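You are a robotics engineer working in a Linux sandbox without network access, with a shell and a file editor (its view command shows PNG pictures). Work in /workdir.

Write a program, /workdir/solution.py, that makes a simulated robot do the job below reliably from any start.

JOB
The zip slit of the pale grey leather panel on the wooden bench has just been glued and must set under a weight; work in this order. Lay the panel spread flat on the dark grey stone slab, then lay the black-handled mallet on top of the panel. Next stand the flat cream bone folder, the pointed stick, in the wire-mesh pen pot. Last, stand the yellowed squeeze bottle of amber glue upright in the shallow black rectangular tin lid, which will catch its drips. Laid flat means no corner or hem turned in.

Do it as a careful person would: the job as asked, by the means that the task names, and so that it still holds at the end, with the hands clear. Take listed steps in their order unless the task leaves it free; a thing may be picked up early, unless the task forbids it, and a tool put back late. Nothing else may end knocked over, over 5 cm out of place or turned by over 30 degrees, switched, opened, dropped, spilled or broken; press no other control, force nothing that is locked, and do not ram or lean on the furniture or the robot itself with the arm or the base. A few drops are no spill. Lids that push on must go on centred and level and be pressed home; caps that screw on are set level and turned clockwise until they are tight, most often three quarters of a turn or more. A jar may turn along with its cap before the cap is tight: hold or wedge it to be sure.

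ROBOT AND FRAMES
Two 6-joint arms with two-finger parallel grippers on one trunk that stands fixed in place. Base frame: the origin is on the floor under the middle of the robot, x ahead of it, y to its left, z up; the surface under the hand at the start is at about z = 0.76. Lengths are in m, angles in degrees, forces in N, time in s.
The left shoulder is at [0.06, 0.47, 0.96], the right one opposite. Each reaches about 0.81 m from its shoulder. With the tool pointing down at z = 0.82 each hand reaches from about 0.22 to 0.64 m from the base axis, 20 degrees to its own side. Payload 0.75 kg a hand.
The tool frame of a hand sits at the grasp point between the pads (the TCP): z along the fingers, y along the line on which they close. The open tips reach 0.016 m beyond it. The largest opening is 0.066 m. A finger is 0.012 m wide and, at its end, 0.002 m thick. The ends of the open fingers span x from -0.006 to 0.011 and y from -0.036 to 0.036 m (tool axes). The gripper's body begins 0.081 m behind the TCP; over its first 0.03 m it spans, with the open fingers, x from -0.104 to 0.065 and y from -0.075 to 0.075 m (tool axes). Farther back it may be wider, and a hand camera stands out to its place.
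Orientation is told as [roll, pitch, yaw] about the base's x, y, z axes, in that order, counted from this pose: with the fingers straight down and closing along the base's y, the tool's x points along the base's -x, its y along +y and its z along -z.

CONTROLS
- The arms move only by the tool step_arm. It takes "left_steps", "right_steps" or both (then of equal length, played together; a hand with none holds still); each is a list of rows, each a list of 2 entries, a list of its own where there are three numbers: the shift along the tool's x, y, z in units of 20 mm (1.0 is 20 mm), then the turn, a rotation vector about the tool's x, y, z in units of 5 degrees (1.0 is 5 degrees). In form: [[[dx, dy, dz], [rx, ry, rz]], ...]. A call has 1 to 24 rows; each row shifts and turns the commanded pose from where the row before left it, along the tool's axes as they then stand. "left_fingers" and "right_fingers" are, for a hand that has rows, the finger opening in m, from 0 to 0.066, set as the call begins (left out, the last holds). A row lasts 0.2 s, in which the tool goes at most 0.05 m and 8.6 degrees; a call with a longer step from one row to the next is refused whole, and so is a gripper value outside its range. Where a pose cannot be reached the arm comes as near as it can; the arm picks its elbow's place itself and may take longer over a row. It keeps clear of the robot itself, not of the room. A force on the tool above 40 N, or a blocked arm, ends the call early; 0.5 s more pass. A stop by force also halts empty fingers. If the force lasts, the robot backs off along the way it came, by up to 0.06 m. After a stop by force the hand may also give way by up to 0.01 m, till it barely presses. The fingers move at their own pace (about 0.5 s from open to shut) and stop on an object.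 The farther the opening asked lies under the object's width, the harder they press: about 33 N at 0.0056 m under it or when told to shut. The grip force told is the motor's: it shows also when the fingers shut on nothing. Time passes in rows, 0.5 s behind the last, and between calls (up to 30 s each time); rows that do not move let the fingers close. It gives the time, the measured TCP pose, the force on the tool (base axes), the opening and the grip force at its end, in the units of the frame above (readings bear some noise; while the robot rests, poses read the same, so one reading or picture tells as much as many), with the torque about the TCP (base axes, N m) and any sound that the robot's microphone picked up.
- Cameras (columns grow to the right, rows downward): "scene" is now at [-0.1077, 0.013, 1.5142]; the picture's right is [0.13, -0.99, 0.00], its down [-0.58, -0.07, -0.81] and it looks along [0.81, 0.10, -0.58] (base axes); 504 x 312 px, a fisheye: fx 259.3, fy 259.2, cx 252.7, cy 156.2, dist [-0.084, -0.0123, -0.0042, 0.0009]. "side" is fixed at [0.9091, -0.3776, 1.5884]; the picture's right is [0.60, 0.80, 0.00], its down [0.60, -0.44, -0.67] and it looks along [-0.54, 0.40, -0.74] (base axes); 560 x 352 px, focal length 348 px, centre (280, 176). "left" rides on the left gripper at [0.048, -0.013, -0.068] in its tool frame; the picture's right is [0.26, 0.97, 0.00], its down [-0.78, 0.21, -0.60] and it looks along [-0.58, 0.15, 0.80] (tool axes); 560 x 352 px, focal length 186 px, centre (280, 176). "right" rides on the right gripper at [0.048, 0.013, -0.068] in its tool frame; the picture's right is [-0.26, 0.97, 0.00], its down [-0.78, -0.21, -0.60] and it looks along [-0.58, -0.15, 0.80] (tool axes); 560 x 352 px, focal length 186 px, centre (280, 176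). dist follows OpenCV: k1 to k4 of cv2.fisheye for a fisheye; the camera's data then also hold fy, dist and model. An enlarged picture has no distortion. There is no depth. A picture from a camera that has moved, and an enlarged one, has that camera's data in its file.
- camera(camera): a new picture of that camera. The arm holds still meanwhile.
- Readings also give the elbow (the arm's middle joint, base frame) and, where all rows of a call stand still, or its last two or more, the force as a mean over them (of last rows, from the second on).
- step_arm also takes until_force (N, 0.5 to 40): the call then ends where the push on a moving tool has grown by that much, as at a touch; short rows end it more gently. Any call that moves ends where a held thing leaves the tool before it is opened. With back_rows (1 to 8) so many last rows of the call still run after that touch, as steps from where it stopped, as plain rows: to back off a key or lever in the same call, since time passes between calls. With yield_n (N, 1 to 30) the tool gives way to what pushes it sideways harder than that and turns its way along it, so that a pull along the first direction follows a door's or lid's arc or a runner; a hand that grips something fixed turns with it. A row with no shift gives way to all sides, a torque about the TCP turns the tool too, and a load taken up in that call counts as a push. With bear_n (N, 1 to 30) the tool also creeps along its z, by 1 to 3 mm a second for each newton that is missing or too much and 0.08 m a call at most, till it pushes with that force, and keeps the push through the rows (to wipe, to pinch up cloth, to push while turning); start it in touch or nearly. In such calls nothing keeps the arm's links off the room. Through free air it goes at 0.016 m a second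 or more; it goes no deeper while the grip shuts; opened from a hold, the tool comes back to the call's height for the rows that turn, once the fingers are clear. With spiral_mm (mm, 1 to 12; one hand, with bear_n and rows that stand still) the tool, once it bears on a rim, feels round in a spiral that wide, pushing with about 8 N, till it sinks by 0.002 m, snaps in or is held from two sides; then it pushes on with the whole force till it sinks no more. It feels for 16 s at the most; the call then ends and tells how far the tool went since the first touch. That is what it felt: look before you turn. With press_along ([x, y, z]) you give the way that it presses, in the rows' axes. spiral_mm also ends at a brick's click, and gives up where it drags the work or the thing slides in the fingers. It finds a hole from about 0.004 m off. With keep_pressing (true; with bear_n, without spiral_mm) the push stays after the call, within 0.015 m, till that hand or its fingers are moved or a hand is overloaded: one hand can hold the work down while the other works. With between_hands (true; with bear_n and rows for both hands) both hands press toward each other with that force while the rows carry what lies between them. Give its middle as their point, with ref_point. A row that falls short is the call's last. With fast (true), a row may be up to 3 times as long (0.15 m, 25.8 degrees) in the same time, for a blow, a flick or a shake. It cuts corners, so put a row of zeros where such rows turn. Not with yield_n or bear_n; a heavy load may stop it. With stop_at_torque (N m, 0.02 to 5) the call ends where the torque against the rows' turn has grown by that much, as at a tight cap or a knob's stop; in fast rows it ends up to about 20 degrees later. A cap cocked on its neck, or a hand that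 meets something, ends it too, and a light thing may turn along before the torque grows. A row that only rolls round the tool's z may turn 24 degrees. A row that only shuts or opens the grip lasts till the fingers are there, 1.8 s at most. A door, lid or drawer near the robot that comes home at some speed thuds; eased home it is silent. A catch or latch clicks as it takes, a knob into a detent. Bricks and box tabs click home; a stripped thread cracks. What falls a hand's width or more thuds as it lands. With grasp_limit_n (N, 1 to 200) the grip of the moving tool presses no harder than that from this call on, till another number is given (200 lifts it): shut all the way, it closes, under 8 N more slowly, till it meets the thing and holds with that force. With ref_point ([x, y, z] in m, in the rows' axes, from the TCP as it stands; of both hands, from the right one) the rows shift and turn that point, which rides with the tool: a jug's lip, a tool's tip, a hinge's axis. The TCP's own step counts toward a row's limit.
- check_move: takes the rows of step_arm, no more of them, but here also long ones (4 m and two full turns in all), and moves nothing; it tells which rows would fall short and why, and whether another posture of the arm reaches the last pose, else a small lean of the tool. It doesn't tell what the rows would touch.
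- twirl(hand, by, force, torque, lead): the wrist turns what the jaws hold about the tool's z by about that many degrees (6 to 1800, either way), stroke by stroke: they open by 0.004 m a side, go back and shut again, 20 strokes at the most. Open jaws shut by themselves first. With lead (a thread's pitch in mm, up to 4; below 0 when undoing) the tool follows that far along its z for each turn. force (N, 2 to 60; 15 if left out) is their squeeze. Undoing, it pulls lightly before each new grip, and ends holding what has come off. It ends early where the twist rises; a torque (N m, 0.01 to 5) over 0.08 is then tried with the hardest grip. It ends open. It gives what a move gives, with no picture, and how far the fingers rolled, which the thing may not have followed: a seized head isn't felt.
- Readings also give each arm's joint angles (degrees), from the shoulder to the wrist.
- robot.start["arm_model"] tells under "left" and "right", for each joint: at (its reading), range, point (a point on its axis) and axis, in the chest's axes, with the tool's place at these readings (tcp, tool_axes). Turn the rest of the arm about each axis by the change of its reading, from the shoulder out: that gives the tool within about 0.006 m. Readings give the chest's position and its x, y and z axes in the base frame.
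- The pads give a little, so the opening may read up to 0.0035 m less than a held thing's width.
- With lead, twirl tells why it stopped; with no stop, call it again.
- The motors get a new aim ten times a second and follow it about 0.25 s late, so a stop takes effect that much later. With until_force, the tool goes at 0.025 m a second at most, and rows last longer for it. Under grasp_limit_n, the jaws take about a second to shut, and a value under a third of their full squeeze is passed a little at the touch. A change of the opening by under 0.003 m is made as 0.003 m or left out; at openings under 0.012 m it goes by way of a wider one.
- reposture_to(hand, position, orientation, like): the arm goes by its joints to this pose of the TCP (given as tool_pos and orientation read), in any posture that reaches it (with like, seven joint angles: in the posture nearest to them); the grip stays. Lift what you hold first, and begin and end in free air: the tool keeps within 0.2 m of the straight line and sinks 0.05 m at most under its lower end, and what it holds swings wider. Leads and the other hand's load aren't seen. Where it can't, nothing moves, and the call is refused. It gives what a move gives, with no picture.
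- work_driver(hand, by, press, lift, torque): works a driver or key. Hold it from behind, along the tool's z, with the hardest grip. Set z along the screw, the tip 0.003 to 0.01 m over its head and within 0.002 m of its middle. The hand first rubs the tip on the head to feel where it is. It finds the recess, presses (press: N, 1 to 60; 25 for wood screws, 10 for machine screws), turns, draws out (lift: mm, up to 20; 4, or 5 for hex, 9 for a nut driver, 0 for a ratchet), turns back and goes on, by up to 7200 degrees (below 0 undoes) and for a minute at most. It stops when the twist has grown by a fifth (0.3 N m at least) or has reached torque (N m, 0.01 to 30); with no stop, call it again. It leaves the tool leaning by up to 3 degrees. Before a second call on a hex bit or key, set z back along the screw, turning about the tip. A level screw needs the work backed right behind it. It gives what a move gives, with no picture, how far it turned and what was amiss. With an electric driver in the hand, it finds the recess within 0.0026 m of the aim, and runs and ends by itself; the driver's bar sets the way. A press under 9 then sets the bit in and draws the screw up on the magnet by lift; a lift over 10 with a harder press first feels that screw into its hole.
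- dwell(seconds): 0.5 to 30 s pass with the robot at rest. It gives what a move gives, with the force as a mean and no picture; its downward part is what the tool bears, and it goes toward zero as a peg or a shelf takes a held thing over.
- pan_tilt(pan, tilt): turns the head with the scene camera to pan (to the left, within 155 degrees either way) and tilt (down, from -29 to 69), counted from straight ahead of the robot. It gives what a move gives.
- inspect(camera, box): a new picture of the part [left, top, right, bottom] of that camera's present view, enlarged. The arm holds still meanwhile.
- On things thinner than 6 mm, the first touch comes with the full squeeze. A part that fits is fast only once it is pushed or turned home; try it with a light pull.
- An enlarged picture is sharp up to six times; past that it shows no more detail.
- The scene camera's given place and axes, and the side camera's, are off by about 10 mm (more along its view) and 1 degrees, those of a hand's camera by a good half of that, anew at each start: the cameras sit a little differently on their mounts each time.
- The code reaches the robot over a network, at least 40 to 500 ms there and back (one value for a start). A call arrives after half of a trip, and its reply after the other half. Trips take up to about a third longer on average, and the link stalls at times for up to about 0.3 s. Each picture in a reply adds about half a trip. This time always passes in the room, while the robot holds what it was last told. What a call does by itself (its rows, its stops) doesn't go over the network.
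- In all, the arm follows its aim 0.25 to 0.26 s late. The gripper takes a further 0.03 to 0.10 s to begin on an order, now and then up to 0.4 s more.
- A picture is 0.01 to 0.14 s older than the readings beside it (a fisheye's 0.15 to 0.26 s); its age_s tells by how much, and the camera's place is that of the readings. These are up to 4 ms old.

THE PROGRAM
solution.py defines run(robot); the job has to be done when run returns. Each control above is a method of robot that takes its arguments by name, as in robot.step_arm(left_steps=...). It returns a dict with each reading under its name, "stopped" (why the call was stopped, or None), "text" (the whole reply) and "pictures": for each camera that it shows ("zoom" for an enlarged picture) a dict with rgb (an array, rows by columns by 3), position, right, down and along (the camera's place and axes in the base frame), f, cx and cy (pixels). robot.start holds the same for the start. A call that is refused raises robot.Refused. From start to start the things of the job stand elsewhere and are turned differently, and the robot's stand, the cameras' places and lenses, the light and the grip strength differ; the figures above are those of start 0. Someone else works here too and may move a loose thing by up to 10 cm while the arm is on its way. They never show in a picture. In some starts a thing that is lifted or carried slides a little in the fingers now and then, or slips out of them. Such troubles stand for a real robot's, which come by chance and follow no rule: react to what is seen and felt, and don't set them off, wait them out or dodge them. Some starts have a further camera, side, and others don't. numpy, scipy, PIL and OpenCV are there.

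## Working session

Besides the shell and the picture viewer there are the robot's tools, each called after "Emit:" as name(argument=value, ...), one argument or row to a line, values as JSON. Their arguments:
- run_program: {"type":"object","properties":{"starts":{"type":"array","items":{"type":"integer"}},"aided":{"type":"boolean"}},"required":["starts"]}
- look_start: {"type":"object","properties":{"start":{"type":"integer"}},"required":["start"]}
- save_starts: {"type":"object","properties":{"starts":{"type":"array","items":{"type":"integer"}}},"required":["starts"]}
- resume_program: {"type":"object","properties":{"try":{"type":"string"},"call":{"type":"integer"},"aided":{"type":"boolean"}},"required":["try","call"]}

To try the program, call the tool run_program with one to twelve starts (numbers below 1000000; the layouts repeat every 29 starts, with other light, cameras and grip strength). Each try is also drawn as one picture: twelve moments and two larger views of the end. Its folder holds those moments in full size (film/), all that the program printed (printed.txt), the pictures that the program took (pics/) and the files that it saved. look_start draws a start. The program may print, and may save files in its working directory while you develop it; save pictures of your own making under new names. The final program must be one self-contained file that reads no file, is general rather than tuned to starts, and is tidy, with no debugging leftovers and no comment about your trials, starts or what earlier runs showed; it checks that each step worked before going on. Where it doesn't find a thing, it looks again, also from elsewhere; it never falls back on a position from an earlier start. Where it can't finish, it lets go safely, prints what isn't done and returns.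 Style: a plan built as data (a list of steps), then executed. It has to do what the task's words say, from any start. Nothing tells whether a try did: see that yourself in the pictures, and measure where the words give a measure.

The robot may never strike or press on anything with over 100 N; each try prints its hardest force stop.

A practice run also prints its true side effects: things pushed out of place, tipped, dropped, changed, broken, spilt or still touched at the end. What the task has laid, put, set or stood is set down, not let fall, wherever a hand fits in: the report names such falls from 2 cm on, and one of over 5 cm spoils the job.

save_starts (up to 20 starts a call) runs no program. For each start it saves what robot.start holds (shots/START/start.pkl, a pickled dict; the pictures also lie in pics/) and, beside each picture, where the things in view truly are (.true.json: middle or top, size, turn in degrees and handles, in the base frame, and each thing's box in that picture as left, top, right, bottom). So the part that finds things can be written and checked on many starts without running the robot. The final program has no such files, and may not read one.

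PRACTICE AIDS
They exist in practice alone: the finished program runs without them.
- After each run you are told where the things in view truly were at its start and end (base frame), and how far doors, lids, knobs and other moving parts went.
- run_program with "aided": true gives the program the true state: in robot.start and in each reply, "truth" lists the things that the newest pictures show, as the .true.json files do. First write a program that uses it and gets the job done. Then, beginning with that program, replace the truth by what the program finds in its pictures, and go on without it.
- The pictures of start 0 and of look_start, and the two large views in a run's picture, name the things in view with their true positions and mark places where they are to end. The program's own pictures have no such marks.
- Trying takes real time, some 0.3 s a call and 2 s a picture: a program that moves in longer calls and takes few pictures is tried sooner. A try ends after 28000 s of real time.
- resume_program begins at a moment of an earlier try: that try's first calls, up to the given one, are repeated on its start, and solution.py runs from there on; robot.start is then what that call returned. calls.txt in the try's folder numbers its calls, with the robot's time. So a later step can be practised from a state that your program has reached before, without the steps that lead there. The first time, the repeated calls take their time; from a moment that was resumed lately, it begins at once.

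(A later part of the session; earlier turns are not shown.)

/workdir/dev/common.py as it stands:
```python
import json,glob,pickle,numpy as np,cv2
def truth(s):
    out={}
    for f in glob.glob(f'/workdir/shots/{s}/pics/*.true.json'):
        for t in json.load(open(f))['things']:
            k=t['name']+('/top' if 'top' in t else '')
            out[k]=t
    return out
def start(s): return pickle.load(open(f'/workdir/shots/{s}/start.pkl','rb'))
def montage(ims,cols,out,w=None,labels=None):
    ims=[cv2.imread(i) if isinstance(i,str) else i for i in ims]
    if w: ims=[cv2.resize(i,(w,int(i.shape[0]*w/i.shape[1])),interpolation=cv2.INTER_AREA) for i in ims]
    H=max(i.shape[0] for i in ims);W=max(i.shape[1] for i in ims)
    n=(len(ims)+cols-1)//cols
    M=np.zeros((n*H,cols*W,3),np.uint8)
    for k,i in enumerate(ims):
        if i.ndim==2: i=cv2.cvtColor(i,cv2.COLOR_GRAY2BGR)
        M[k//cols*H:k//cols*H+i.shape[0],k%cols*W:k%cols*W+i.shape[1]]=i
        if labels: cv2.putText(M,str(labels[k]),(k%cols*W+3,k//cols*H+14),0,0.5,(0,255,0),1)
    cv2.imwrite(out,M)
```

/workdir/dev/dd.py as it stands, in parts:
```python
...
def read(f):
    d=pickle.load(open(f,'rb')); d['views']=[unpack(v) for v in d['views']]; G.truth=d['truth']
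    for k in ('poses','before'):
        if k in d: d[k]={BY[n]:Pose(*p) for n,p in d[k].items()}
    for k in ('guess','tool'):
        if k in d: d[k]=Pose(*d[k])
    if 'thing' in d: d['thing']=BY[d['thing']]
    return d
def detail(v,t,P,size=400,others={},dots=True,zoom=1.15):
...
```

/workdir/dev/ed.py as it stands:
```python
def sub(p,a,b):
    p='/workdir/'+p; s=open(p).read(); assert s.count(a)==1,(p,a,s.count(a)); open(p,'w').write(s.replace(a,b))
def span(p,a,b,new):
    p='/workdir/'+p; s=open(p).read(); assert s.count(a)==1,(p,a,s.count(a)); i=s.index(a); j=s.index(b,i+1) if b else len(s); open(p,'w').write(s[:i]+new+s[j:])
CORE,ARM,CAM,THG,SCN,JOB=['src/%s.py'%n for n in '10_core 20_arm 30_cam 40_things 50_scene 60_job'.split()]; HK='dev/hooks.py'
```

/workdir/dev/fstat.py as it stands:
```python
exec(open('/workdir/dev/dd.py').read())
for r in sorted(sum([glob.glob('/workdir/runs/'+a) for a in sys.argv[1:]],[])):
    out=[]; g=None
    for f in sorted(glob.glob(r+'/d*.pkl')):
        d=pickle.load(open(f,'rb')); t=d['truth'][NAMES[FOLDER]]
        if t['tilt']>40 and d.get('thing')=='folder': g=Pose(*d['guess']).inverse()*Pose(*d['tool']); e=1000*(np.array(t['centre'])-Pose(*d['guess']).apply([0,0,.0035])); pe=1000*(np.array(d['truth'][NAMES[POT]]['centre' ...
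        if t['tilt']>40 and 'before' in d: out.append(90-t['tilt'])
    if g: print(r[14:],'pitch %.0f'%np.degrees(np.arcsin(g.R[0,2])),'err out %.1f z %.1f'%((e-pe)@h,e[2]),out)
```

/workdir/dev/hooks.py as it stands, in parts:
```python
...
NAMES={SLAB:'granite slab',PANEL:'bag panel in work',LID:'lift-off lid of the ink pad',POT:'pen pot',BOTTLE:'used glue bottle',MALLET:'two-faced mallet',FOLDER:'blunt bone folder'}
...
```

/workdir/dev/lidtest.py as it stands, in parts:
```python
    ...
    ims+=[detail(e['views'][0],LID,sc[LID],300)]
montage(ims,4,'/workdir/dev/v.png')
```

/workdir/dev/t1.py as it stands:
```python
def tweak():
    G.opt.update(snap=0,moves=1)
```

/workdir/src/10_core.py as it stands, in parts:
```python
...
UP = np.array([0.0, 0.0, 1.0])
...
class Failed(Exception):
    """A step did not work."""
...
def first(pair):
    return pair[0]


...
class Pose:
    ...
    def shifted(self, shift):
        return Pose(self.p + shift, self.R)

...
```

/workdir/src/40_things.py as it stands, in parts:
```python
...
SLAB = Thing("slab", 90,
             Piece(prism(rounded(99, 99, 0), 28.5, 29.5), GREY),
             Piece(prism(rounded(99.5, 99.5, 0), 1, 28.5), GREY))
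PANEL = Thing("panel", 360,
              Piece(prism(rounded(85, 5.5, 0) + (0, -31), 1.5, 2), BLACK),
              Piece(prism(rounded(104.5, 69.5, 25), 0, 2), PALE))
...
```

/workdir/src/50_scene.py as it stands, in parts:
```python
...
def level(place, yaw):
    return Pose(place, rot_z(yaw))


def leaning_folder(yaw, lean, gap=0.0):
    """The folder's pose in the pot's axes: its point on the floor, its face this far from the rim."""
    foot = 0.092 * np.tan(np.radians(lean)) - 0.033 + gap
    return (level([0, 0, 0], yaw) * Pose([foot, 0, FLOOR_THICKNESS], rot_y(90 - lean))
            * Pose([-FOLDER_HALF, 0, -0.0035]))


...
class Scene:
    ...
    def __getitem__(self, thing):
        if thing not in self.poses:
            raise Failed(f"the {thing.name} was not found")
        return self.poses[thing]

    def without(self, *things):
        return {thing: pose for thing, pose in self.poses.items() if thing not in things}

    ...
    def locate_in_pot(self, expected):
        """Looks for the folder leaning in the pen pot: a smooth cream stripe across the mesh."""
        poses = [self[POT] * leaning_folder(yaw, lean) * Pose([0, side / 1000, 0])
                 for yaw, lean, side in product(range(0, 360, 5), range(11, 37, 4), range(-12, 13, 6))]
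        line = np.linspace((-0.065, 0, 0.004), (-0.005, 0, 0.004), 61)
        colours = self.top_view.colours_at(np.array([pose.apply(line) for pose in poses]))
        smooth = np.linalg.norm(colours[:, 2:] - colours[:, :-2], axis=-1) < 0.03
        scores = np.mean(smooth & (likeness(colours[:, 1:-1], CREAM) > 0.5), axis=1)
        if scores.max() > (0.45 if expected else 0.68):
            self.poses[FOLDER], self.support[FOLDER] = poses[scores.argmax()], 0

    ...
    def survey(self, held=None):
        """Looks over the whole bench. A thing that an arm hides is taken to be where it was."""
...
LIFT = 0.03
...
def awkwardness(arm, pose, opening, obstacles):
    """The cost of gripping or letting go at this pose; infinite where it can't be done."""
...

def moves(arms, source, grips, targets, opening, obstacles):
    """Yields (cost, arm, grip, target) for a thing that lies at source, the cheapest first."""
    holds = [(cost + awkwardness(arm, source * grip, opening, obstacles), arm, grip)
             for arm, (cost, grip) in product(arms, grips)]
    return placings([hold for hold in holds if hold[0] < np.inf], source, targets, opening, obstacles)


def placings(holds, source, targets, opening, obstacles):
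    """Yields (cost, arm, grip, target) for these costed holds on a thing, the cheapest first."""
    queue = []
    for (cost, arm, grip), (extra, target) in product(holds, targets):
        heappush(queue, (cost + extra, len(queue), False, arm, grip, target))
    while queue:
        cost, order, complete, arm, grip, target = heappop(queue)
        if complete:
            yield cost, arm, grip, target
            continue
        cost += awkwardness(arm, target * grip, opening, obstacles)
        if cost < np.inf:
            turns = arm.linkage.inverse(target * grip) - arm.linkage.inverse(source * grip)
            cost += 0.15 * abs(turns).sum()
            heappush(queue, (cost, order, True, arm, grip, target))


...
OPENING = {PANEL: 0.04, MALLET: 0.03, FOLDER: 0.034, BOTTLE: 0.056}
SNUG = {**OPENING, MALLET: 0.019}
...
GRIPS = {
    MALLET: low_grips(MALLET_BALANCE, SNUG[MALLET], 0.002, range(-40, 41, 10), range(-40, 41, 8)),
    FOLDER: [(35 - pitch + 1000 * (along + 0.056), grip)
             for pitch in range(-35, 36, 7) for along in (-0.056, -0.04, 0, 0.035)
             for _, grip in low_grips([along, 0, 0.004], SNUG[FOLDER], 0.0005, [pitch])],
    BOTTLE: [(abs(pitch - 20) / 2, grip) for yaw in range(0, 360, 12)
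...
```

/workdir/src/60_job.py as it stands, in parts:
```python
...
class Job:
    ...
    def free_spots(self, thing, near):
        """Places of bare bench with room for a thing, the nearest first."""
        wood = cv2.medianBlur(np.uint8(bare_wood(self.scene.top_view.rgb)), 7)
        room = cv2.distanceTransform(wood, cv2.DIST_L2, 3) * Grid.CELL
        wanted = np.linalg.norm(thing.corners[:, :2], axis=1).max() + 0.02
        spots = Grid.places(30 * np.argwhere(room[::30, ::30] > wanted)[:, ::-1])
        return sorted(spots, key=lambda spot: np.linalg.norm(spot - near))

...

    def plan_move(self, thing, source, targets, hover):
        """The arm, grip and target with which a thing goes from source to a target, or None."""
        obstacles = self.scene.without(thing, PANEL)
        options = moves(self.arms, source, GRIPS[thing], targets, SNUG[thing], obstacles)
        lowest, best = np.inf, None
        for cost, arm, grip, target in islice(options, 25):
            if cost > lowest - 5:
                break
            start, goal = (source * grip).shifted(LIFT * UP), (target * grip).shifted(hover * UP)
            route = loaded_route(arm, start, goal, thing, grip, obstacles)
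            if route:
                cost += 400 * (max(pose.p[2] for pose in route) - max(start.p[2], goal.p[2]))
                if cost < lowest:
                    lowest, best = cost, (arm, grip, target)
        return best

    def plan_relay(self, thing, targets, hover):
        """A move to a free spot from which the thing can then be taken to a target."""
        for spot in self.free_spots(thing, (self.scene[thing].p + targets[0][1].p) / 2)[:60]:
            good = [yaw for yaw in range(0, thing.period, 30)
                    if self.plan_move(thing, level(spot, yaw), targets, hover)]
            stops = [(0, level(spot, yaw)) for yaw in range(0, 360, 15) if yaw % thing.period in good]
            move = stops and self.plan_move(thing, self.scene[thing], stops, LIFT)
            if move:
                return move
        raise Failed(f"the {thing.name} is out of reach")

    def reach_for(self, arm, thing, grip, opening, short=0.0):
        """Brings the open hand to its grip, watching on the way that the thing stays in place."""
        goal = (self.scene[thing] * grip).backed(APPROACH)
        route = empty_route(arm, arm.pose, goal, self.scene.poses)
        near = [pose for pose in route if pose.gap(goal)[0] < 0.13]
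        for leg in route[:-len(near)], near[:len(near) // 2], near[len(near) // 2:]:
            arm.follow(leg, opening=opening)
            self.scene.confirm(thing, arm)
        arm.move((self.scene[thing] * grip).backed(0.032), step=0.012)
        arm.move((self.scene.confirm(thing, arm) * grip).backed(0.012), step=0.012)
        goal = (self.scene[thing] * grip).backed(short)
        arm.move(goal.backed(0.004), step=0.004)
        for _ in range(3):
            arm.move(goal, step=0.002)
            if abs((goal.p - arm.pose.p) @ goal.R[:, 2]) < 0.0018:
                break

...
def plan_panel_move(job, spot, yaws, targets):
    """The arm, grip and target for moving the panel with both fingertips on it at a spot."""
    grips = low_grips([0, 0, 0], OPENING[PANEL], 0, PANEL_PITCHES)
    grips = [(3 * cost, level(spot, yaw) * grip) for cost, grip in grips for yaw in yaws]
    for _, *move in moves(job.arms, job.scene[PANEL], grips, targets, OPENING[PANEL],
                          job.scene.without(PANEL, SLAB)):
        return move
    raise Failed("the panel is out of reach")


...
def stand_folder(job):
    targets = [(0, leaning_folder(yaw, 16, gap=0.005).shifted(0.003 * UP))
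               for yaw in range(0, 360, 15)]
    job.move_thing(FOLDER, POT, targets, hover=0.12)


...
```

```bash
cd /workdir && python - <<'E'
exec(open('dev/ed.py').read())
span(SCN,"def moves(arms","def placings",'''def holds_on(arms, source, grips, opening, obstacles):
    """(cost, arm, grip) for each grip that an arm can take on a thing that lies at source."""
    holds = [(cost + awkwardness(arm, source * grip, opening, obstacles), arm, grip)
             for arm, (cost, grip) in product(arms, grips)]
    return [hold for hold in holds if first(hold) < np.inf]


''')
sub(JOB,"""        obstacles = self.scene.without(thing, PANEL)
        options = moves(self.arms, source, GRIPS[thing], targets, SNUG[thing], obstacles)
""","""        obstacles = self.scene.without(thing, PANEL)
        options = placings(self.holds(thing, source), source, targets, SNUG[thing], obstacles)
""")
sub(JOB,"    def plan_move(self",'''    def holds(self, thing, source):
        obstacles = self.scene.without(thing, PANEL)
        return holds_on(self.arms, source, GRIPS[thing], SNUG[thing], obstacles)

    def plan_move(self''')
span(JOB,"        for spot in self.free_spots(thing, (self","    def reach_for",'''        source = self.scene[thing]
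        spots = self.free_spots(thing, (source.p + targets[0][1].p) / 2)
        for spot in spots[:40] if self.holds(thing, source) else []:
            good = [yaw for yaw in range(0, thing.period, 30)
                    if self.plan_move(thing, level(spot, yaw), targets, hover)]
            stops = [(0, level(spot, yaw)) for yaw in range(0, 360, 15) if yaw % thing.period in good]
            move = stops and self.plan_move(thing, source, stops, LIFT)
            if move:
                return move
        raise Failed(f"the {thing.name} is out of reach")

''')
span(JOB,"    for _, *move in moves(job.arms","    raise Failed",'''    source, obstacles = job.scene[PANEL], job.scene.without(PANEL, SLAB)
    holds = holds_on(job.arms, source, grips, OPENING[PANEL], obstacles)
    for _, *move in placings(holds, source, targets, OPENING[PANEL], obstacles):
        return move
''')
sub(JOB,"""    targets = [(0, leaning_folder(yaw, 16, gap=0.005).shifted(0.003 * UP))
               for yaw in range(0, 360, 15)]
""","""    targets = [(6 * lean, leaning_folder(yaw, lean, gap=0.004).shifted(0.003 * UP))
               for yaw in range(0, 360, 15) for lean in (12, 16, 24)]
""")
sub(SCN,"range(11, 37, 4)","range(7, 37, 4)")
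E
export OMP_NUM_THREADS=1; (timeout 570 python dev/plantest.py 'range(29)' > /tmp/p1.txt 2>&1 & timeout 570 python dev/plantest.py 'range(29)' 2 > /tmp/p2.txt 2>&1 & wait); wc -l /tmp/p[12].txt; cut -d'|' -f3,4 /tmp/p1.txt | paste - - ; grep -h "FAIL\|Error" /tmp/p1.txt /tmp/p2.txt | cut -d'|' -f3- | cut -c1-250; awk '{printf "%s ",$NF}' /tmp/p[12].txt
```

```text
  29 /tmp/p1.txt
  29 /tmp/p2.txt
  58 total
 l40/0 drag68>61 h6 t40 | l14/0 h12 t64 	 r30/0 drag65>61 h6 t30 | l28/0 h12 t50 
 r21/7 drag62>61 h6 t21 | l7/0 h15 t71 	 r19/15 drag62>61 h6 t19 | l35/0 h15 t43 
 r37/30 drag68>61 h6 t37 | l14/0 h15 t64 	 r20/0 drag62>61 h6 t20 | l14/0 h12 t64 
 r20/0 h6 t20 | l7/0 h12 t71 	 r40/0 drag68>67 h7 t40 | l35/0 h15 t43 
 r48/36 drag69>61 h6 t48 | l21/0 h15 t57 	 r25/15 drag64>61 h9 t25 | l35/0 h15 t43 
 r10/0 h6 t10 | l0/0 h17 t78 	 r32/30 drag64>61 h6 t32 | l0/0 h17 t78 
 r40/0 drag65>61 h7 t40 | l0/0 h12 t78 	 r19/15 drag62>61 h6 t19 | l35/0 h13 t43 
 r41/36 drag70>61 h7 t41 | l14/0 h12 t64 	 r0/0 h6 t0 | l0/0 h13 t78 
 r0/0 h6 t0 | l0/0 h12 t78 	 r43/15 drag68>61 h7 t43 | l35/0 h12 t43 
 r20/0 h6 t20 | l21/0 h15 t57 	 r31/7 drag65>61 h6 t31 | l14/0 h12 t64 
 r0/0 h6 t0 | l35/0 h15 t43 	 r41/7 drag70>61 h6 t41 | l7/0 h12 t85 
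 r20/0 h6 t20 | l28/0 h12 t50 	 r37/30 drag67>61 h6 t37 | l14/0 h12 t64 
 r20/0 h6 t20 | l35/0 h15 t43 	 r31/23 drag66>61 h6 t31 | l21/0 h15 t57 
 r40/0 drag66>61 h6 t40 | l14/0 h15 t64 	 r40/0 drag69>61 h6 t40 | l35/0 h15 t43 
 r10/0 h6 t10 | l35/0 h15 t43 	
 FAIL the mallet is out of reach[([0.822, -0.263], 117), ([0.349, -0.057], 125)] | l7/0 h12 t71 | r80/0 h3 t80 2s
 FAIL the mallet is out of reach[([0.732, -0.124], 81), ([0.401, 0.009], 92)] | FAIL the folder is out of reach[([0.371, 0.136], 5), ([0.489, 0.205], -170)] | r46/0 h3 t46 2s
3s 3s 7s 3s 4s 7s 3s 8s 2s 18s 11s 5s 7s 8s 2s 4s 5s 8s 4s 4s 5s 5s 7s 6s 3s 3s 5s 6s 3s 4s 3s 22s 3s 4s 8s 4s 13s 2s 9s 5s 20s 3s 13s 2s 21s 6s 10s 7s 2s 2s 3s 2s 6s 2s 2s 2s 3s 3s 
```

```bash
cd /workdir && cat src/*.py dev/hooks.py dev/t1.py > solution.py; python -c "import solution"; rm -rf src_v3; cp -r src src_v3; df -h /workdir | tail -1
```

```text
/dev/vda        252G  6.8G   75G   9% /
```

Emit:
run_program(
  starts=[104,108,112,91,100,101,30,31,32,34,36,16],
  aided=true,
)

```text
start 104: the program ran to its end; ended at 367 s after 363 calls; force stops 1, the hardest at 40 N; side effects: none; picture: runs/035_start104/film.png
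truly, at the start (base frame, m): bag panel in work middle [0.33, -0.217, 0.761], its own corners [[0.241, -0.134, 0.761], [0.272, -0.323, 0.762], [0.403, -0.302, 0.761], [0.372, -0.113, 0.761]], 100% lying open; granite slab top [0.358, 0.102, 0.789], turned -160.0 degrees; two-faced mallet middle [0.674, -0.053, 0.772], turned 89.0 degrees; blunt bone folder middle [0.437, 0.259, 0.763], turned 2.0 degrees; pen pot top [0.456, 0.339, 0.764], turned 160.0 degrees; used glue bottle middle [0.558, 0.266, 0.819], turned -84.0 degrees; ink pad lid top [0.542, -0.32, 0.764], turned 109.0 degrees; granite slab middle [0.358, 0.102, 0.775], turned -160.0 degrees; nozzle cap of the used glue bottle middle [0.558, 0.266, 0.898], turned -84.0 degrees; pen pot middle [0.456, 0.339, 0.809], turned 160.0 degrees; lift-off lid of the ink pad middle [0.542, -0.32, 0.765], turned 109.0 degrees
truly, at the end (base frame, m): bag panel in work middle [0.362, 0.095, 0.791], its own corners [[0.261, 0.161, 0.791], [0.323, -0.02, 0.791], [0.448, 0.024, 0.791], [0.383, 0.204, 0.791]], 100% lying open; granite slab top [0.358, 0.102, 0.789], turned -160.0 degrees; two-faced mallet middle [0.32, 0.121, 0.803], turned -131.0 degrees; blunt bone folder middle [0.477, 0.323, 0.837], turned 141.0 degrees; pen pot top [0.455, 0.338, 0.764], turned 159.0 degrees; used glue bottle middle [0.542, -0.325, 0.823], turned 138.0 degrees; ink pad lid top [0.542, -0.32, 0.764], turned 109.0 degrees; glue brush middle [0.385, -0.676, 0.765], turned -87.0 degrees; pen pot middle [0.455, 0.338, 0.809], turned 159.0 degrees; lid of the glue pot middle [0.41, -0.75, 0.818], turned -90.0 degrees; nozzle cap of the used glue bottle middle [0.542, -0.325, 0.901], turned 138.0 degrees; glue pot middle [0.41,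 -0.75, 0.791], turned -90.0 degrees; nozzle cap of the new glue bottle middle [0.55, -0.75, 0.898], turned -70.0 degrees; steel star stamp middle [0.38, -0.819, 0.767], turned -90.0 degrees
While trying to stand the bone folder in the pen pot: the folder is not in the left hand.
The job is done.

start 108: the program ran to its end; ended at 304 s after 267 calls; force stops 0; side effects: none; picture: runs/035_start108/film.png
truly, at the start (base frame, m): bag panel in work middle [0.28, -0.317, 0.761], its own corners [[0.191, -0.234, 0.761], [0.222, -0.423, 0.762], [0.353, -0.402, 0.761], [0.322, -0.213, 0.761]], 100% lying open; granite slab top [0.337, -0.088, 0.789], turned 86.0 degrees; two-faced mallet middle [0.763, -0.171, 0.772], turned 93.0 degrees; blunt bone folder middle [0.261, 0.107, 0.763], turned -31.0 degrees; pen pot top [0.43, 0.16, 0.764], turned 154.0 degrees; used glue bottle middle [0.511, 0.044, 0.819], turned -106.0 degrees; ink pad lid top [0.403, -0.43, 0.764], turned -96.0 degrees; nozzle cap of the used glue bottle middle [0.511, 0.044, 0.898], turned -106.0 degrees; pen pot middle [0.43, 0.16, 0.809], turned 154.0 degrees; granite slab middle [0.337, -0.088, 0.775], turned 86.0 degrees; pad of work tickets middle [0.63, 0.185, 0.763], turned -84.0 degrees; lift-off lid of the ink pad middle [0.403, -0.43, 0.765], turned -96.0 degrees
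truly, at the end (base frame, m): bag panel in work middle [0.339, -0.087, 0.791], its own corners [[0.273, 0.014, 0.791], [0.257, -0.177, 0.791], [0.389, -0.187, 0.791], [0.403, 0.005, 0.791]], 100% lying open; granite slab top [0.337, -0.088, 0.789], turned 86.0 degrees; two-faced mallet middle [0.298, -0.052, 0.803], turned -135.0 degrees; blunt bone folder middle [0.426, 0.134, 0.837], turned 74.0 degrees; pen pot top [0.43, 0.16, 0.764], turned 154.0 degrees; used glue bottle middle [0.403, -0.429, 0.823], turned 157.0 degrees; ink pad lid top [0.403, -0.43, 0.764], turned -96.0 degrees; nozzle cap of the used glue bottle middle [0.403, -0.429, 0.901], turned 157.0 degrees; lift-off lid of the ink pad middle [0.403, -0.43, 0.765], turned -96.0 degrees; glue brush middle [0.335, -0.776, 0.765], turned -87.0 degrees; lid of the glue pot middle [0.36, -0.85, 0.818], turned -90.0 degrees
truly, parts that move: drying fan vanes turns from 0 (shut) to 180 (open) degrees: 0 at the start, 0 to 0 on the way, 0 at the end
While trying to stand the bone folder in the pen pot: the folder is not in the left hand.
The job is done.

start 112: the program ran to its end; ended at 411 s after 276 calls; force stops 0; side effects: none; picture: runs/035_start112/film.png
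truly, at the start (base frame, m): bag panel in work middle [0.33, -0.267, 0.761], its own corners [[0.241, -0.184, 0.761], [0.272, -0.373, 0.762], [0.403, -0.352, 0.761], [0.372, -0.163, 0.761]], 100% lying open; granite slab top [0.4, -0.02, 0.789], turned -90.0 degrees; two-faced mallet middle [0.686, -0.319, 0.772], turned -4.0 degrees; blunt bone folder middle [0.351, 0.202, 0.763], turned 136.0 degrees; pen pot top [0.573, 0.151, 0.764], turned 112.0 degrees; used glue bottle middle [0.563, 0.018, 0.819], turned 52.0 degrees; ink pad lid top [0.456, -0.296, 0.764], turned 82.0 degrees; nozzle cap of the used glue bottle middle [0.563, 0.018, 0.898], turned 52.0 degrees; granite slab middle [0.4, -0.02, 0.775], turned -90.0 degrees; pen pot middle [0.573, 0.151, 0.809], turned 112.0 degrees; lift-off lid of the ink pad middle [0.456, -0.296, 0.765], turned 82.0 degrees; pad of work tickets middle [0.68, 0.235, 0.763], turned -84.0 degrees
truly, at the end (base frame, m): bag panel in work middle [0.414, -0.021, 0.791], its own corners [[0.342, 0.075, 0.797], [0.338, -0.116, 0.791], [0.47, -0.117, 0.791], [0.472, 0.074, 0.792]], 100% lying open; granite slab top [0.4, -0.02, 0.789], turned -90.0 degrees; two-faced mallet middle [0.395, -0.065, 0.803], turned -10.0 degrees; blunt bone folder middle [0.599, 0.163, 0.838], turned -153.0 degrees; used glue bottle middle [0.455, -0.301, 0.823], turned -45.0 degrees; ink pad lid top [0.456, -0.296, 0.764], turned 82.0 degrees; nozzle cap of the used glue bottle middle [0.455, -0.301, 0.901], turned -45.0 degrees; glue brush middle [0.385, -0.726, 0.765], turned -87.0 degrees; lift-off lid of the ink pad middle [0.456, -0.296, 0.765], turned 82.0 degrees; lid of the glue pot middle [0.41, -0.8, 0.818], turned -90.0 degrees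; glue pot middle [0.41, -0.8, 0.791], turned -90.0 degrees
The job is done.

start 91: the program ran to its end; ended at 308 s after 242 calls; force stops 0; side effects: none; picture: runs/035_start91/film.png
truly, at the start (base frame, m): bag panel in work middle [0.33, -0.367, 0.761], its own corners [[0.241, -0.284, 0.761], [0.272, -0.473, 0.762], [0.403, -0.452, 0.761], [0.372, -0.263, 0.761]], 100% lying open; granite slab top [0.349, -0.063, 0.789], turned -96.0 degrees; two-faced mallet middle [0.753, -0.281, 0.772], turned 50.0 degrees; blunt bone folder middle [0.316, 0.193, 0.763], turned 111.0 degrees; pen pot top [0.527, 0.086, 0.764], turned 175.0 degrees; used glue bottle middle [0.615, -0.112, 0.819], turned 55.0 degrees; ink pad lid top [0.445, -0.358, 0.764], turned 90.0 degrees; granite slab middle [0.349, -0.063, 0.775], turned -96.0 degrees; pen pot middle [0.527, 0.086, 0.809], turned 175.0 degrees; nozzle cap of the used glue bottle middle [0.615, -0.112, 0.898], turned 55.0 degrees; lift-off lid of the ink pad middle [0.445, -0.358, 0.765], turned 90.0 degrees; pad of work tickets middle [0.68, 0.135, 0.763], turned -84.0 degrees
truly, at the end (base frame, m): bag panel in work middle [0.356, -0.07, 0.791], its own corners [[0.291, 0.031, 0.792], [0.274, -0.16, 0.791], [0.406, -0.171, 0.791], [0.421, 0.021, 0.791]], 100% lying open; granite slab top [0.349, -0.063, 0.789], turned -96.0 degrees; two-faced mallet middle [0.342, -0.117, 0.803], turned -5.0 degrees; blunt bone folder middle [0.552, 0.093, 0.837], turned -164.0 degrees; pen pot top [0.527, 0.086, 0.764], turned 175.0 degrees; used glue bottle middle [0.447, -0.357, 0.823], turned -5.0 degrees; ink pad lid top [0.445, -0.358, 0.764], turned 90.0 degrees; nozzle cap of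 the used glue bottle middle [0.447, -0.357, 0.901], turned -5.0 degrees; lift-off lid of the ink pad middle [0.445, -0.358, 0.765], turned 90.0 degrees
truly, parts that move: drying fan vanes turns from 0 (shut) to 180 (open) degrees: 0 at the start, 0 to 0 on the way, 0 at the end
The job is done.

start 100: the program ran to its end; ended at 407 s after 324 calls; force stops 0; side effects: none; picture: runs/035_start100/film.png
truly, at the start (base frame, m): bag panel in work middle [0.33, -0.267, 0.761], its own corners [[0.241, -0.184, 0.761], [0.272, -0.373, 0.762], [0.403, -0.352, 0.761], [0.372, -0.163, 0.761]], 100% lying open; granite slab top [0.42, 0.022, 0.789], turned 88.0 degrees; two-faced mallet middle [0.631, -0.142, 0.772], turned 172.0 degrees; blunt bone folder middle [0.34, 0.301, 0.763], turned -115.0 degrees; pen pot top [0.52, 0.219, 0.764], turned -41.0 degrees; used glue bottle middle [0.662, 0.107, 0.819], turned -78.0 degrees; ink pad lid top [0.555, -0.366, 0.764], turned 136.0 degrees; granite slab middle [0.42, 0.022, 0.775], turned 88.0 degrees; pen pot middle [0.52, 0.219, 0.809], turned -41.0 degrees; nozzle cap of the used glue bottle middle [0.662, 0.107, 0.898], turned -78.0 degrees
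truly, at the end (base frame, m): bag panel in work middle [0.423, 0.024, 0.791], its own corners [[0.352, 0.122, 0.794], [0.346, -0.07, 0.791], [0.478, -0.073, 0.791], [0.482, 0.119, 0.791]], 100% lying open; granite slab top [0.42, 0.022, 0.789], turned 88.0 degrees; two-faced mallet middle [0.403, 0.068, 0.803], turned -172.0 degrees; blunt bone folder middle [0.534, 0.197, 0.837], turned 125.0 degrees; pen pot top [0.52, 0.219, 0.764], turned -40.0 degrees; used glue bottle middle [0.556, -0.371, 0.823], turned 136.0 degrees; ink pad lid top [0.555, -0.366, 0.764], turned 136.0 degrees; nozzle cap of the used glue bottle middle [0.556, -0.371, 0.901], turned 136.0 degrees; glue brush middle [0.385, -0.726, 0.765], turned -87.0 degrees; lid of the glue pot middle [0.41, -0.8, 0.818], turned -90.0 degrees; glue pot middle [0.41, -0.8, 0.791], turned -90.0 degrees; lift-off lid of the ink pad middle [0.555, -0.366, 0.765], turned 136.0 degrees
The job is done.

start 101: the program ran to its end; ended at 541 s after 340 calls; force stops 0; side effects: none; picture: runs/035_start101/film.png
truly, at the start (base frame, m): bag panel in work middle [0.33, -0.217, 0.761], its own corners [[0.241, -0.134, 0.761], [0.272, -0.323, 0.762], [0.403, -0.302, 0.761], [0.372, -0.113, 0.761]], 100% lying open; granite slab top [0.401, 0.009, 0.789], turned -88.0 degrees; two-faced mallet middle [0.679, -0.161, 0.772], turned 14.0 degrees; blunt bone folder middle [0.331, 0.145, 0.763], turned 7.0 degrees; pen pot top [0.524, 0.27, 0.764], turned 180.0 degrees; used glue bottle middle [0.612, 0.051, 0.819], turned 10.0 degrees; ink pad lid top [0.464, -0.193, 0.764], turned -89.0 degrees; granite slab middle [0.401, 0.009, 0.775], turned -88.0 degrees; lift-off lid of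 the ink pad middle [0.464, -0.193, 0.765], turned -89.0 degrees; nozzle cap of the used glue bottle middle [0.612, 0.051, 0.898], turned 10.0 degrees; pen pot middle [0.524, 0.27, 0.809], turned 180.0 degrees
truly, at the end (base frame, m): bag panel in work middle [0.407, 0.002, 0.791], its own corners [[0.331, 0.096, 0.792], [0.335, -0.095, 0.791], [0.468, -0.092, 0.791], [0.462, 0.1, 0.791]], 100% lying open; granite slab top [0.401, 0.009, 0.789], turned -88.0 degrees; two-faced mallet middle [0.381, -0.039, 0.803], turned -25.0 degrees; blunt bone folder middle [0.539, 0.248, 0.837], turned 122.0 degrees; pen pot top [0.525, 0.27, 0.764], turned 179.0 degrees; used glue bottle middle [0.468, -0.185, 0.823], turned -59.0 degrees; ink pad lid top [0.464, -0.193, 0.764], turned -89.0 degrees; glue brush middle [0.385, -0.676, 0.765], turned -87.0 degrees; lid of the glue pot middle [0.41, -0.75, 0.818], turned -90.0 degrees; glue pot middle [0.41, -0.75, 0.791], turned -90.0 degrees; nozzle cap of the used glue bottle middle [0.468, -0.185, 0.901], turned -59.0 degrees; pen pot middle [0.525, 0.27, 0.809], turned 179.0 degrees; steel star stamp middle [0.38, -0.819, 0.767], turned -90.0 degrees
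While trying to stand the bone folder in the pen pot: the folder is no longer where it was.
The job is done.

start 30: the program ran to its end; ended at 319 s after 315 calls; force stops 0; side effects: none; picture: runs/035_start30/film.png
truly, at the start (base frame, m): bag panel in work middle [0.28, -0.267, 0.761], its own corners [[0.191, -0.184, 0.761], [0.222, -0.373, 0.762], [0.353, -0.352, 0.761], [0.322, -0.163, 0.761]], 100% lying open; granite slab top [0.323, 0.023, 0.789], turned 174.0 degrees; two-faced mallet middle [0.642, -0.055, 0.772], turned 127.0 degrees; blunt bone folder middle [0.29, 0.174, 0.763], turned 178.0 degrees; pen pot top [0.514, 0.248, 0.764], turned -135.0 degrees; used glue bottle middle [0.503, 0.119, 0.819], turned 7.0 degrees; ink pad lid top [0.537, -0.337, 0.764], turned -73.0 degrees; nozzle cap of the used glue bottle middle [0.503, 0.119, 0.898], turned 7.0 degrees; granite slab middle [0.323, 0.023, 0.775], turned 174.0 degrees; pen pot middle [0.514, 0.248, 0.809], turned -135.0 degrees; pad of work tickets middle [0.63, 0.235, 0.763], turned -84.0 degrees; lift-off lid of the ink pad middle [0.537, -0.337, 0.765], turned -73.0 degrees; pencil middle [0.58, 0.41, 0.764], turned -80.0 degrees
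truly, at the end (base frame, m): bag panel in work middle [0.331, 0.016, 0.791], its own corners [[0.269, 0.119, 0.795], [0.247, -0.071, 0.791], [0.379, -0.085, 0.791], [0.399, 0.105, 0.792]], 100% lying open; granite slab top [0.323, 0.023, 0.789], turned 174.0 degrees; two-faced mallet middle [0.315, -0.028, 0.803], turned -6.0 degrees; blunt bone folder middle [0.54, 0.261, 0.837], turned -147.0 degrees; pen pot top [0.516, 0.249, 0.764], turned -137.0 degrees; used glue bottle middle [0.538, -0.334, 0.823], turned -106.0 degrees; ink pad lid top [0.537, -0.337, 0.764], turned -73.0 degrees; glue brush middle [0.335, -0.726, 0.765], turned -87.0 degrees; nozzle cap of the used glue bottle middle [0.538, -0.334, 0.901], turned -106.0 degrees; lid of the glue pot middle [0.36, -0.8, 0.818], turned -90.0 degrees; glue pot middle [0.36, -0.8, 0.791], turned -90.0 degrees; nozzle cap of the new glue bottle middle [0.5, -0.8, 0.898], turned -70.0 degrees; lift-off lid of the ink pad middle [0.537, -0.337, 0.765], turned -73.0 degrees; pen pot middle [0.516, 0.249, 0.809], turned -137.0 degrees; pencil middle [0.58, 0.41, 0.764], turned -80.0 degrees
truly, parts that move: drying fan vanes turns from 0 (shut) to 180 (open) degrees: 0 at the start, 0 to 0 on the way, 0 at the end
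The job is done.

start 31: the program ran to its end; ended at 446 s after 314 calls; force stops 0; side effects: none; picture: runs/035_start31/film.png
truly, at the start (base frame, m): bag panel in work middle [0.33, -0.367, 0.761], its own corners [[0.241, -0.284, 0.761], [0.272, -0.473, 0.762], [0.403, -0.452, 0.761], [0.372, -0.263, 0.761]], 100% lying open; granite slab top [0.399, -0.026, 0.789], turned 106.0 degrees; two-faced mallet middle [0.729, -0.295, 0.772], turned 97.0 degrees; blunt bone folder middle [0.303, 0.179, 0.763], turned 25.0 degrees; pen pot top [0.518, 0.162, 0.764], turned -162.0 degrees; used glue bottle middle [0.618, -0.136, 0.819], turned 174.0 degrees; ink pad lid top [0.465, -0.38, 0.764], turned -90.0 degrees; granite slab middle [0.399, -0.026, 0.775], turned 106.0 degrees; pen pot middle [0.518, 0.162, 0.809], turned -162.0 degrees; nozzle cap of the used glue bottle middle [0.618, -0.136, 0.898], turned 174.0 degrees; lift-off lid of the ink pad middle [0.465, -0.38, 0.765], turned -90.0 degrees; pad of work tickets middle [0.68, 0.135, 0.763], turned -84.0 degrees; pencil middle [0.63, 0.31, 0.764], turned -80.0 degrees
truly, at the end (base frame, m): bag panel in work middle [0.412, -0.02, 0.791], its own corners [[0.319, 0.057, 0.794], [0.361, -0.13, 0.791], [0.49, -0.099, 0.791], [0.445, 0.087, 0.792]], 100% lying open; granite slab top [0.399, -0.026, 0.789], turned 106.0 degrees; two-faced mallet middle [0.429, -0.058, 0.803], turned 36.0 degrees; blunt bone folder middle [0.526, 0.138, 0.836], turned 104.0 degrees; pen pot top [0.518, 0.162, 0.764], turned -162.0 degrees; used glue bottle middle [0.464, -0.381, 0.823], turned 120.0 degrees; ink pad lid top [0.465, -0.38, 0.764], turned -90.0 degrees; nozzle cap of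 the used glue bottle middle [0.464, -0.381, 0.901], turned 120.0 degrees; lift-off lid of the ink pad middle [0.465, -0.38, 0.765], turned -90.0 degrees; glue brush middle [0.385, -0.826, 0.765], turned -87.0 degrees
truly, parts that move: drying fan vanes turns from 0 (shut) to 180 (open) degrees: 0 at the start, 0 to 0 on the way, 0 at the end
While trying to lay the mallet on the panel: stopped in row 10 (right hand): the held thing left the tool.
The job is done.

start 32: the program ran to its end; ended at 297 s after 272 calls; force stops 0; side effects: none; picture: runs/035_start32/film.png
truly, at the start (base frame, m): bag panel in work middle [0.28, -0.217, 0.761], its own corners [[0.191, -0.134, 0.761], [0.222, -0.323, 0.762], [0.353, -0.302, 0.761], [0.322, -0.113, 0.761]], 100% lying open; granite slab top [0.335, 0.023, 0.789], turned 99.0 degrees; two-faced mallet middle [0.598, -0.227, 0.772], turned -8.0 degrees; blunt bone folder middle [0.306, 0.312, 0.763], turned -140.0 degrees; pen pot top [0.448, 0.248, 0.764], turned 139.0 degrees; used glue bottle middle [0.666, 0.118, 0.819], turned -122.0 degrees; ink pad lid top [0.415, -0.23, 0.764], turned -90.0 degrees; pen pot middle [0.448, 0.248, 0.809], turned 139.0 degrees; granite slab middle [0.335, 0.023, 0.775], turned 99.0 degrees; lift-off lid of the ink pad middle [0.415, -0.23, 0.765], turned -90.0 degrees; nozzle cap of the used glue bottle middle [0.666, 0.118, 0.898], turned -122.0 degrees; pad of work tickets middle [0.63, 0.285, 0.763], turned -84.0 degrees; pencil middle [0.58, 0.46, 0.764], turned -80.0 degrees
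truly, at the end (base frame, m): bag panel in work middle [0.344, 0.016, 0.791], its own corners [[0.26, 0.102, 0.792], [0.282, -0.088, 0.791], [0.413, -0.072, 0.791], [0.389, 0.118, 0.791]], 100% lying open; granite slab top [0.335, 0.023, 0.789], turned 99.0 degrees; two-faced mallet middle [0.316, -0.028, 0.803], turned -23.0 degrees; blunt bone folder middle [0.443, 0.223, 0.837], turned 72.0 degrees; pen pot top [0.448, 0.248, 0.764], turned 139.0 degrees; used glue bottle middle [0.412, -0.227, 0.823], turned -130.0 degrees; ink pad lid top [0.415, -0.23, 0.764], turned -90.0 degrees; glue brush middle [0.335, -0.676, 0.765], turned -87.0 degrees; lid of the glue pot middle [0.36, -0.75, 0.818], turned -90.0 degrees; nozzle cap of the used glue bottle middle [0.412, -0.227, 0.901], turned -130.0 degrees; glue pot middle [0.36, -0.75, 0.791], turned -90.0 degrees; pen pot middle [0.448, 0.248, 0.809], turned 139.0 degrees; new glue bottle middle [0.5, -0.75, 0.819], turned -70.0 degrees; lift-off lid of the ink pad middle [0.415, -0.23, 0.765], turned -90.0 degrees; steel star stamp middle [0.33, -0.819, 0.767], turned -90.0 degrees; crepe rubber block middle [0.54, -0.67, 0.769], turned -70.0 degrees
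The job is done.

start 34: the program ran to its end; ended at 369 s after 365 calls; force stops 0; side effects: none; picture: runs/035_start34/film.png
truly, at the start (base frame, m): bag panel in work middle [0.33, -0.267, 0.761], its own corners [[0.241, -0.184, 0.761], [0.272, -0.373, 0.762], [0.403, -0.352, 0.761], [0.372, -0.163, 0.761]], 100% lying open; granite slab top [0.388, -0.016, 0.789], turned 175.0 degrees; two-faced mallet middle [0.685, -0.191, 0.772], turned 113.0 degrees; blunt bone folder middle [0.324, 0.148, 0.763], turned 23.0 degrees; pen pot top [0.506, 0.166, 0.764], turned 55.0 degrees; used glue bottle middle [0.627, 0.118, 0.819], turned 74.0 degrees; ink pad lid top [0.473, -0.317, 0.764], turned 111.0 degrees; granite slab middle [0.388, -0.016, 0.775], turned 175.0 degrees; pen pot middle [0.506, 0.166, 0.809], turned 55.0 degrees; lift-off lid of the ink pad middle [0.473, -0.317, 0.765], turned 111.0 degrees; nozzle cap of the used glue bottle middle [0.627, 0.118, 0.898], turned 74.0 degrees
truly, at the end (base frame, m): bag panel in work middle [0.401, -0.011, 0.791], its own corners [[0.342, 0.094, 0.794], [0.315, -0.096, 0.791], [0.446, -0.114, 0.791], [0.471, 0.076, 0.792]], 100% lying open; granite slab top [0.388, -0.016, 0.789], turned 175.0 degrees; two-faced mallet middle [0.401, -0.057, 0.803], turned 14.0 degrees; blunt bone folder middle [0.513, 0.141, 0.837], turned 91.0 degrees; pen pot top [0.506, 0.166, 0.764], turned 55.0 degrees; used glue bottle middle [0.474, -0.315, 0.823], turned 65.0 degrees; ink pad lid top [0.473, -0.317, 0.764], turned 111.0 degrees; nozzle cap of the used glue bottle middle [0.474, -0.315, 0.901], turned 65.0 degrees; glue brush middle [0.385, -0.726, 0.765], turned -87.0 degrees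; lift-off lid of the ink pad middle [0.473, -0.317, 0.765], turned 111.0 degrees; lid of the glue pot middle [0.41, -0.8, 0.818], turned -90.0 degrees; glue pot middle [0.41, -0.8, 0.791], turned -90.0 degrees
The job is done.

start 36: the program ran to its end; ended at 361 s after 321 calls; force stops 2, the hardest at 40 N; side effects: none; picture: runs/035_start36/film.png
truly, at the start (base frame, m): bag panel in work middle [0.33, -0.267, 0.761], its own corners [[0.241, -0.184, 0.761], [0.272, -0.373, 0.762], [0.403, -0.352, 0.761], [0.372, -0.163, 0.761]], 100% lying open; granite slab top [0.402, -0.045, 0.789], turned 177.0 degrees; two-faced mallet middle [0.688, -0.061, 0.772], turned 112.0 degrees; blunt bone folder middle [0.29, 0.239, 0.763], turned -113.0 degrees; pen pot top [0.445, 0.148, 0.764], turned 99.0 degrees; used glue bottle middle [0.683, 0.123, 0.819], turned 66.0 degrees; ink pad lid top [0.549, -0.333, 0.764], turned 169.0 degrees; pen pot middle [0.445, 0.148, 0.809], turned 99.0 degrees; granite slab middle [0.402, -0.045, 0.775], turned 177.0 degrees; nozzle cap of the used glue bottle middle [0.683, 0.123, 0.898], turned 66.0 degrees; lift-off lid of the ink pad middle [0.549, -0.333, 0.765], turned 169.0 degrees; pad of work tickets middle [0.68, 0.235, 0.763], turned -84.0 degrees
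truly, at the end (base frame, m): bag panel in work middle [0.412, -0.039, 0.791], its own corners [[0.347, 0.062, 0.79], [0.331, -0.129, 0.791], [0.463, -0.139, 0.791], [0.475, 0.053, 0.791]], 100% lying open; granite slab top [0.402, -0.045, 0.789], turned 177.0 degrees; two-faced mallet middle [0.387, 0.004, 0.803], turned -154.0 degrees; blunt bone folder middle [0.455, 0.124, 0.837], turned 110.0 degrees; pen pot top [0.445, 0.148, 0.764], turned 99.0 degrees; used glue bottle middle [0.551, -0.333, 0.823], turned -2.0 degrees; ink pad lid top [0.549, -0.333, 0.764], turned 169.0 degrees; nozzle cap of the used glue bottle middle [0.551, -0.333, 0.901], turned -2.0 degrees; glue brush middle [0.385, -0.726, 0.765], turned -87.0 degrees; lid of the glue pot middle [0.41, -0.8, 0.818], turned -90.0 degrees; glue pot middle [0.41, -0.8, 0.791], turned -90.0 degrees; lift-off lid of the ink pad middle [0.549, -0.333, 0.765], turned 169.0 degrees
The job is done.

start 16: the program ran to its end; ended at 232 s after 208 calls; force stops 0; side effects: none; picture: runs/035_start16/film.png
truly, at the start (base frame, m): bag panel in work middle [0.28, -0.317, 0.761], its own corners [[0.191, -0.234, 0.761], [0.222, -0.423, 0.762], [0.353, -0.402, 0.761], [0.322, -0.213, 0.761]], 100% lying open; granite slab top [0.318, -0.079, 0.789], turned 180.0 degrees; two-faced mallet middle [0.591, -0.186, 0.772], turned 130.0 degrees; blunt bone folder middle [0.28, 0.096, 0.763], turned 30.0 degrees; pen pot top [0.41, 0.23, 0.764], turned 178.0 degrees; used glue bottle middle [0.476, 0.086, 0.819], turned 109.0 degrees; ink pad lid top [0.415, -0.33, 0.764], turned -90.0 degrees; nozzle cap of the used glue bottle middle [0.476, 0.086, 0.898], turned 109.0 degrees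; granite slab middle [0.318, -0.079, 0.775], turned 180.0 degrees; lift-off lid of the ink pad middle [0.415, -0.33, 0.765], turned -90.0 degrees; pen pot middle [0.41, 0.23, 0.809], turned 178.0 degrees
truly, at the end (base frame, m): bag panel in work middle [0.324, -0.075, 0.791], its own corners [[0.251, 0.021, 0.792], [0.248, -0.171, 0.791], [0.381, -0.172, 0.791], [0.382, 0.02, 0.791]], 100% lying open; granite slab top [0.318, -0.079, 0.789], turned 180.0 degrees; two-faced mallet middle [0.292, -0.115, 0.803], turned -30.0 degrees; blunt bone folder middle [0.401, 0.207, 0.836], turned 63.0 degrees; pen pot top [0.41, 0.23, 0.764], turned 178.0 degrees; used glue bottle middle [0.416, -0.328, 0.823], turned 29.0 degrees; ink pad lid top [0.415, -0.33, 0.764], turned -90.0 degrees; nozzle cap of the used glue bottle middle [0.416, -0.328, 0.901], turned 29.0 degrees; lift-off lid of the ink pad middle [0.415, -0.33, 0.765], turned -90.0 degrees; glue brush middle [0.335, -0.776, 0.765], turned -87.0 degrees; pen pot middle [0.41, 0.23, 0.809], turned 178.0 degrees; lid of the glue pot middle [0.36, -0.85, 0.818], turned -90.0 degrees
The job is done.
```

```bash
cd /workdir && cp runs/035*/*.npy dev/cal/; python dev/fstat.py '035*' | cut -c5- | paste - -; for s in 104 36 31; do grep -B3 -A1 " ! " runs/035_start$s/log.txt | grep -v "slab\|tin lid\|pen pot\|survey\|panel" | cut -c1-130; echo ==; done; for s in 104 108; do awk '/STEP stand the bone/,/survey/' runs/035_start$s/log.txt | grep -v "slab\|tin lid\|pen pot\|panel" | tail -n +8 | cut -c1-120; done
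```

```text
start100 pitch 33 err out 1.6 z -1.4 [14, 14, 14, 14, 14]	start101 pitch 35 err out 4.7 z 3.7 [14, 14, 14]
start104 pitch 29 err out 7.9 z -0.5 [14, 14, 14, 14, 14]	start108 pitch 1 err out -1.3 z 1.1 [14, 14, 14]
start112 pitch 22 err out 2.5 z 1.3 [11, 11, 11]	start16 pitch 12 err out -2.0 z -1.1 [17, 17, 17]
start30 pitch 27 err out 5.4 z -1.5 [13, 13, 13]	start31 pitch 6 err out 1.6 z -1.2 [15, 15, 15]
start32 pitch 36 err out 1.9 z -1.5 [14, 14, 14]	start34 pitch 14 err out 0.6 z -1.1 [14, 14, 14, 14, 14]
start36 pitch 34 err out -0.1 z -0.0 [15, 15, 15, 15, 15]	start91 pitch 15 err out 2.7 z 1.1 [14, 14, 14]
212    mv 2 l [374.3 257.4 779.8] F[-9.  6.  8.] w34.4 off [ 0.2 -0.6 -0.1] 0.2 e133
213    mv 2 l [375.5 257.6 778.4] F[-14.  11.  13.] w34.6 off [-1.  -0.5  1.7] 0.3 e133
214    mv 2 l [375.6 257.3 778.2] F[-22.  10.  19.] w35.0 off [-0.8 -0.7  1.5] 0.2 e132
214    ! stopped in row 1 (left hand): the force on the tool passed its limit at 40 N (the readings are from after the stop); the 
214   fingers l [375.6 257.3 778.2] F[-22.  10.  19.] w35.0 -> l [376.2 259.5 778.5] F[-2.  3.  2.] w31.1
==
180    ! stopped in row 4 (right hand): the force on the tool passed its limit at 40 N (the readings are from after the stop); the
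182    ! stopped in row 10 (right hand): the force on the tool passed its limit at 40 N (the readings are from after the stop); th
192    mv 23 r [402.  -58.9 838.3] F[-5. -4.  2.] w13.2 off [-4.  -2.  -4.7] 0.6 e79
==
228    ! stopped in row 10 (right hand): the held thing left the tool; the commanded pose is now the measured one
228    mv 26 r [ 657.1 -302.1  879.6] F[-14.  -3.  -3.] w0.0 off [ 270.9 -291.9   33.9] 61.5 e60
==
209   fit#64 folder 2  0.98 [441. 259. 760.] 1 err [4.3 0.2 0.5] -1.0 tilt 0/0
211    mv 2 l [369.1 257.8 785.5] F[-8.  5.  6.] w34.4 off [-0.4 -0.2 -1. ] 0.2 e133
212    mv 2 l [374.3 257.4 779.8] F[-9.  6.  8.] w34.4 off [ 0.2 -0.6 -0.1] 0.2 e133
213    mv 2 l [375.5 257.6 778.4] F[-14.  11.  13.] w34.6 off [-1.  -0.5  1.7] 0.3 e133
214    mv 2 l [375.6 257.3 778.2] F[-22.  10.  19.] w35.0 off [-0.8 -0.7  1.5] 0.2 e132
214    ! stopped in row 1 (left hand): the force on the tool passed its limit at 40 N (the readings are from after the s
214   fingers l [375.6 257.3 778.2] F[-22.  10.  19.] w35.0 -> l [376.2 259.5 778.5] F[-2.  3.  2.] w31.1
218    mv 15 l [ 248.   500.2 1044. ] F[-1. -1. -8.] w31.8 off [-2.   0.2 -6. ] 1.3 e121
218   fit#70 folder 1  1.00 [442. 258. 760.] 1 err [4.2 0.1 0.5] 0.1 tilt 0/0
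218 survey d30 missing [] cpu 1
186   fit#44 folder 2  0.95 [262. 109. 760.] -31 err [1.2 1.9 0.5] 0.5 tilt 0/0
187    mv 2 l [217.5 136.5 788.8] F[ 3. -3.  6.] w34.0 off [1.  0.6 0.3] 0.1 e110
189    mv 3 l [216.6 137.1 787.6] F[ 2. -3.  5.] w34.0 off [1.  0.7 7. ] 0.0 e111
191    mv 6 l [216.3 137.5 787.2] F[ 2. -2.  5.] w34.0 off [ 1.1  0.9 10.6] 0.0 e111
192    mv 6 l [216.1 137.6 786.5] F[1. 0. 6.] w34.0 off [0.9 1.  9.9] 0.2 e111
194    mv 5 l [215.9 137.8 786.2] F[1. 0. 5.] w34.0 off [0.7 1.2 9.6] 0.2 e111
196   fingers l [215.9 137.8 786.2] F[1. 0. 5.] w34.0 -> l [215.4 137.9 786.2] F[0. 1. 4.] w0.0
200    mv 15 l [ 246.4  496.6 1051.2] F[ -7.  -3. -10.] w0.0 off [-3.6 -3.4  1.2] 0.7 e121
200   fit#50 folder 1  1.00 [261. 108. 760.] -31 err [0.  0.9 0.5] 0.5 tilt 0/0
200 survey d21 missing [] cpu 1
```

```bash
cd /workdir && cat > dev/ends.py <<'E'
exec(open('/workdir/dev/dd.py').read())
ims=[]
for r in sorted(sum([glob.glob('/workdir/runs/'+a) for a in sys.argv[1:]],[])):
    d=read(sorted(glob.glob(r+'/d*survey.pkl'))[-1]); im=detail(d['views'][0],SLAB,d['poses'][SLAB],size=330,dots=False,zoom=1.4)
    t=d['truth'][NAMES[PANEL]]; cv2.putText(im,r.split('start')[1]+' top %s'%t['top_z'],(4,16),0,.5,(0,0,255),1); ims.append(im)
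while len(ims)%4: ims.append(0*ims[0])
cv2.imwrite('/workdir/dev/v.png',np.vstack([np.hstack(ims[i:i+4]) for i in range(0,len(ims),4)]))
E
python dev/ends.py '035*'
```

```text
(no output)
```

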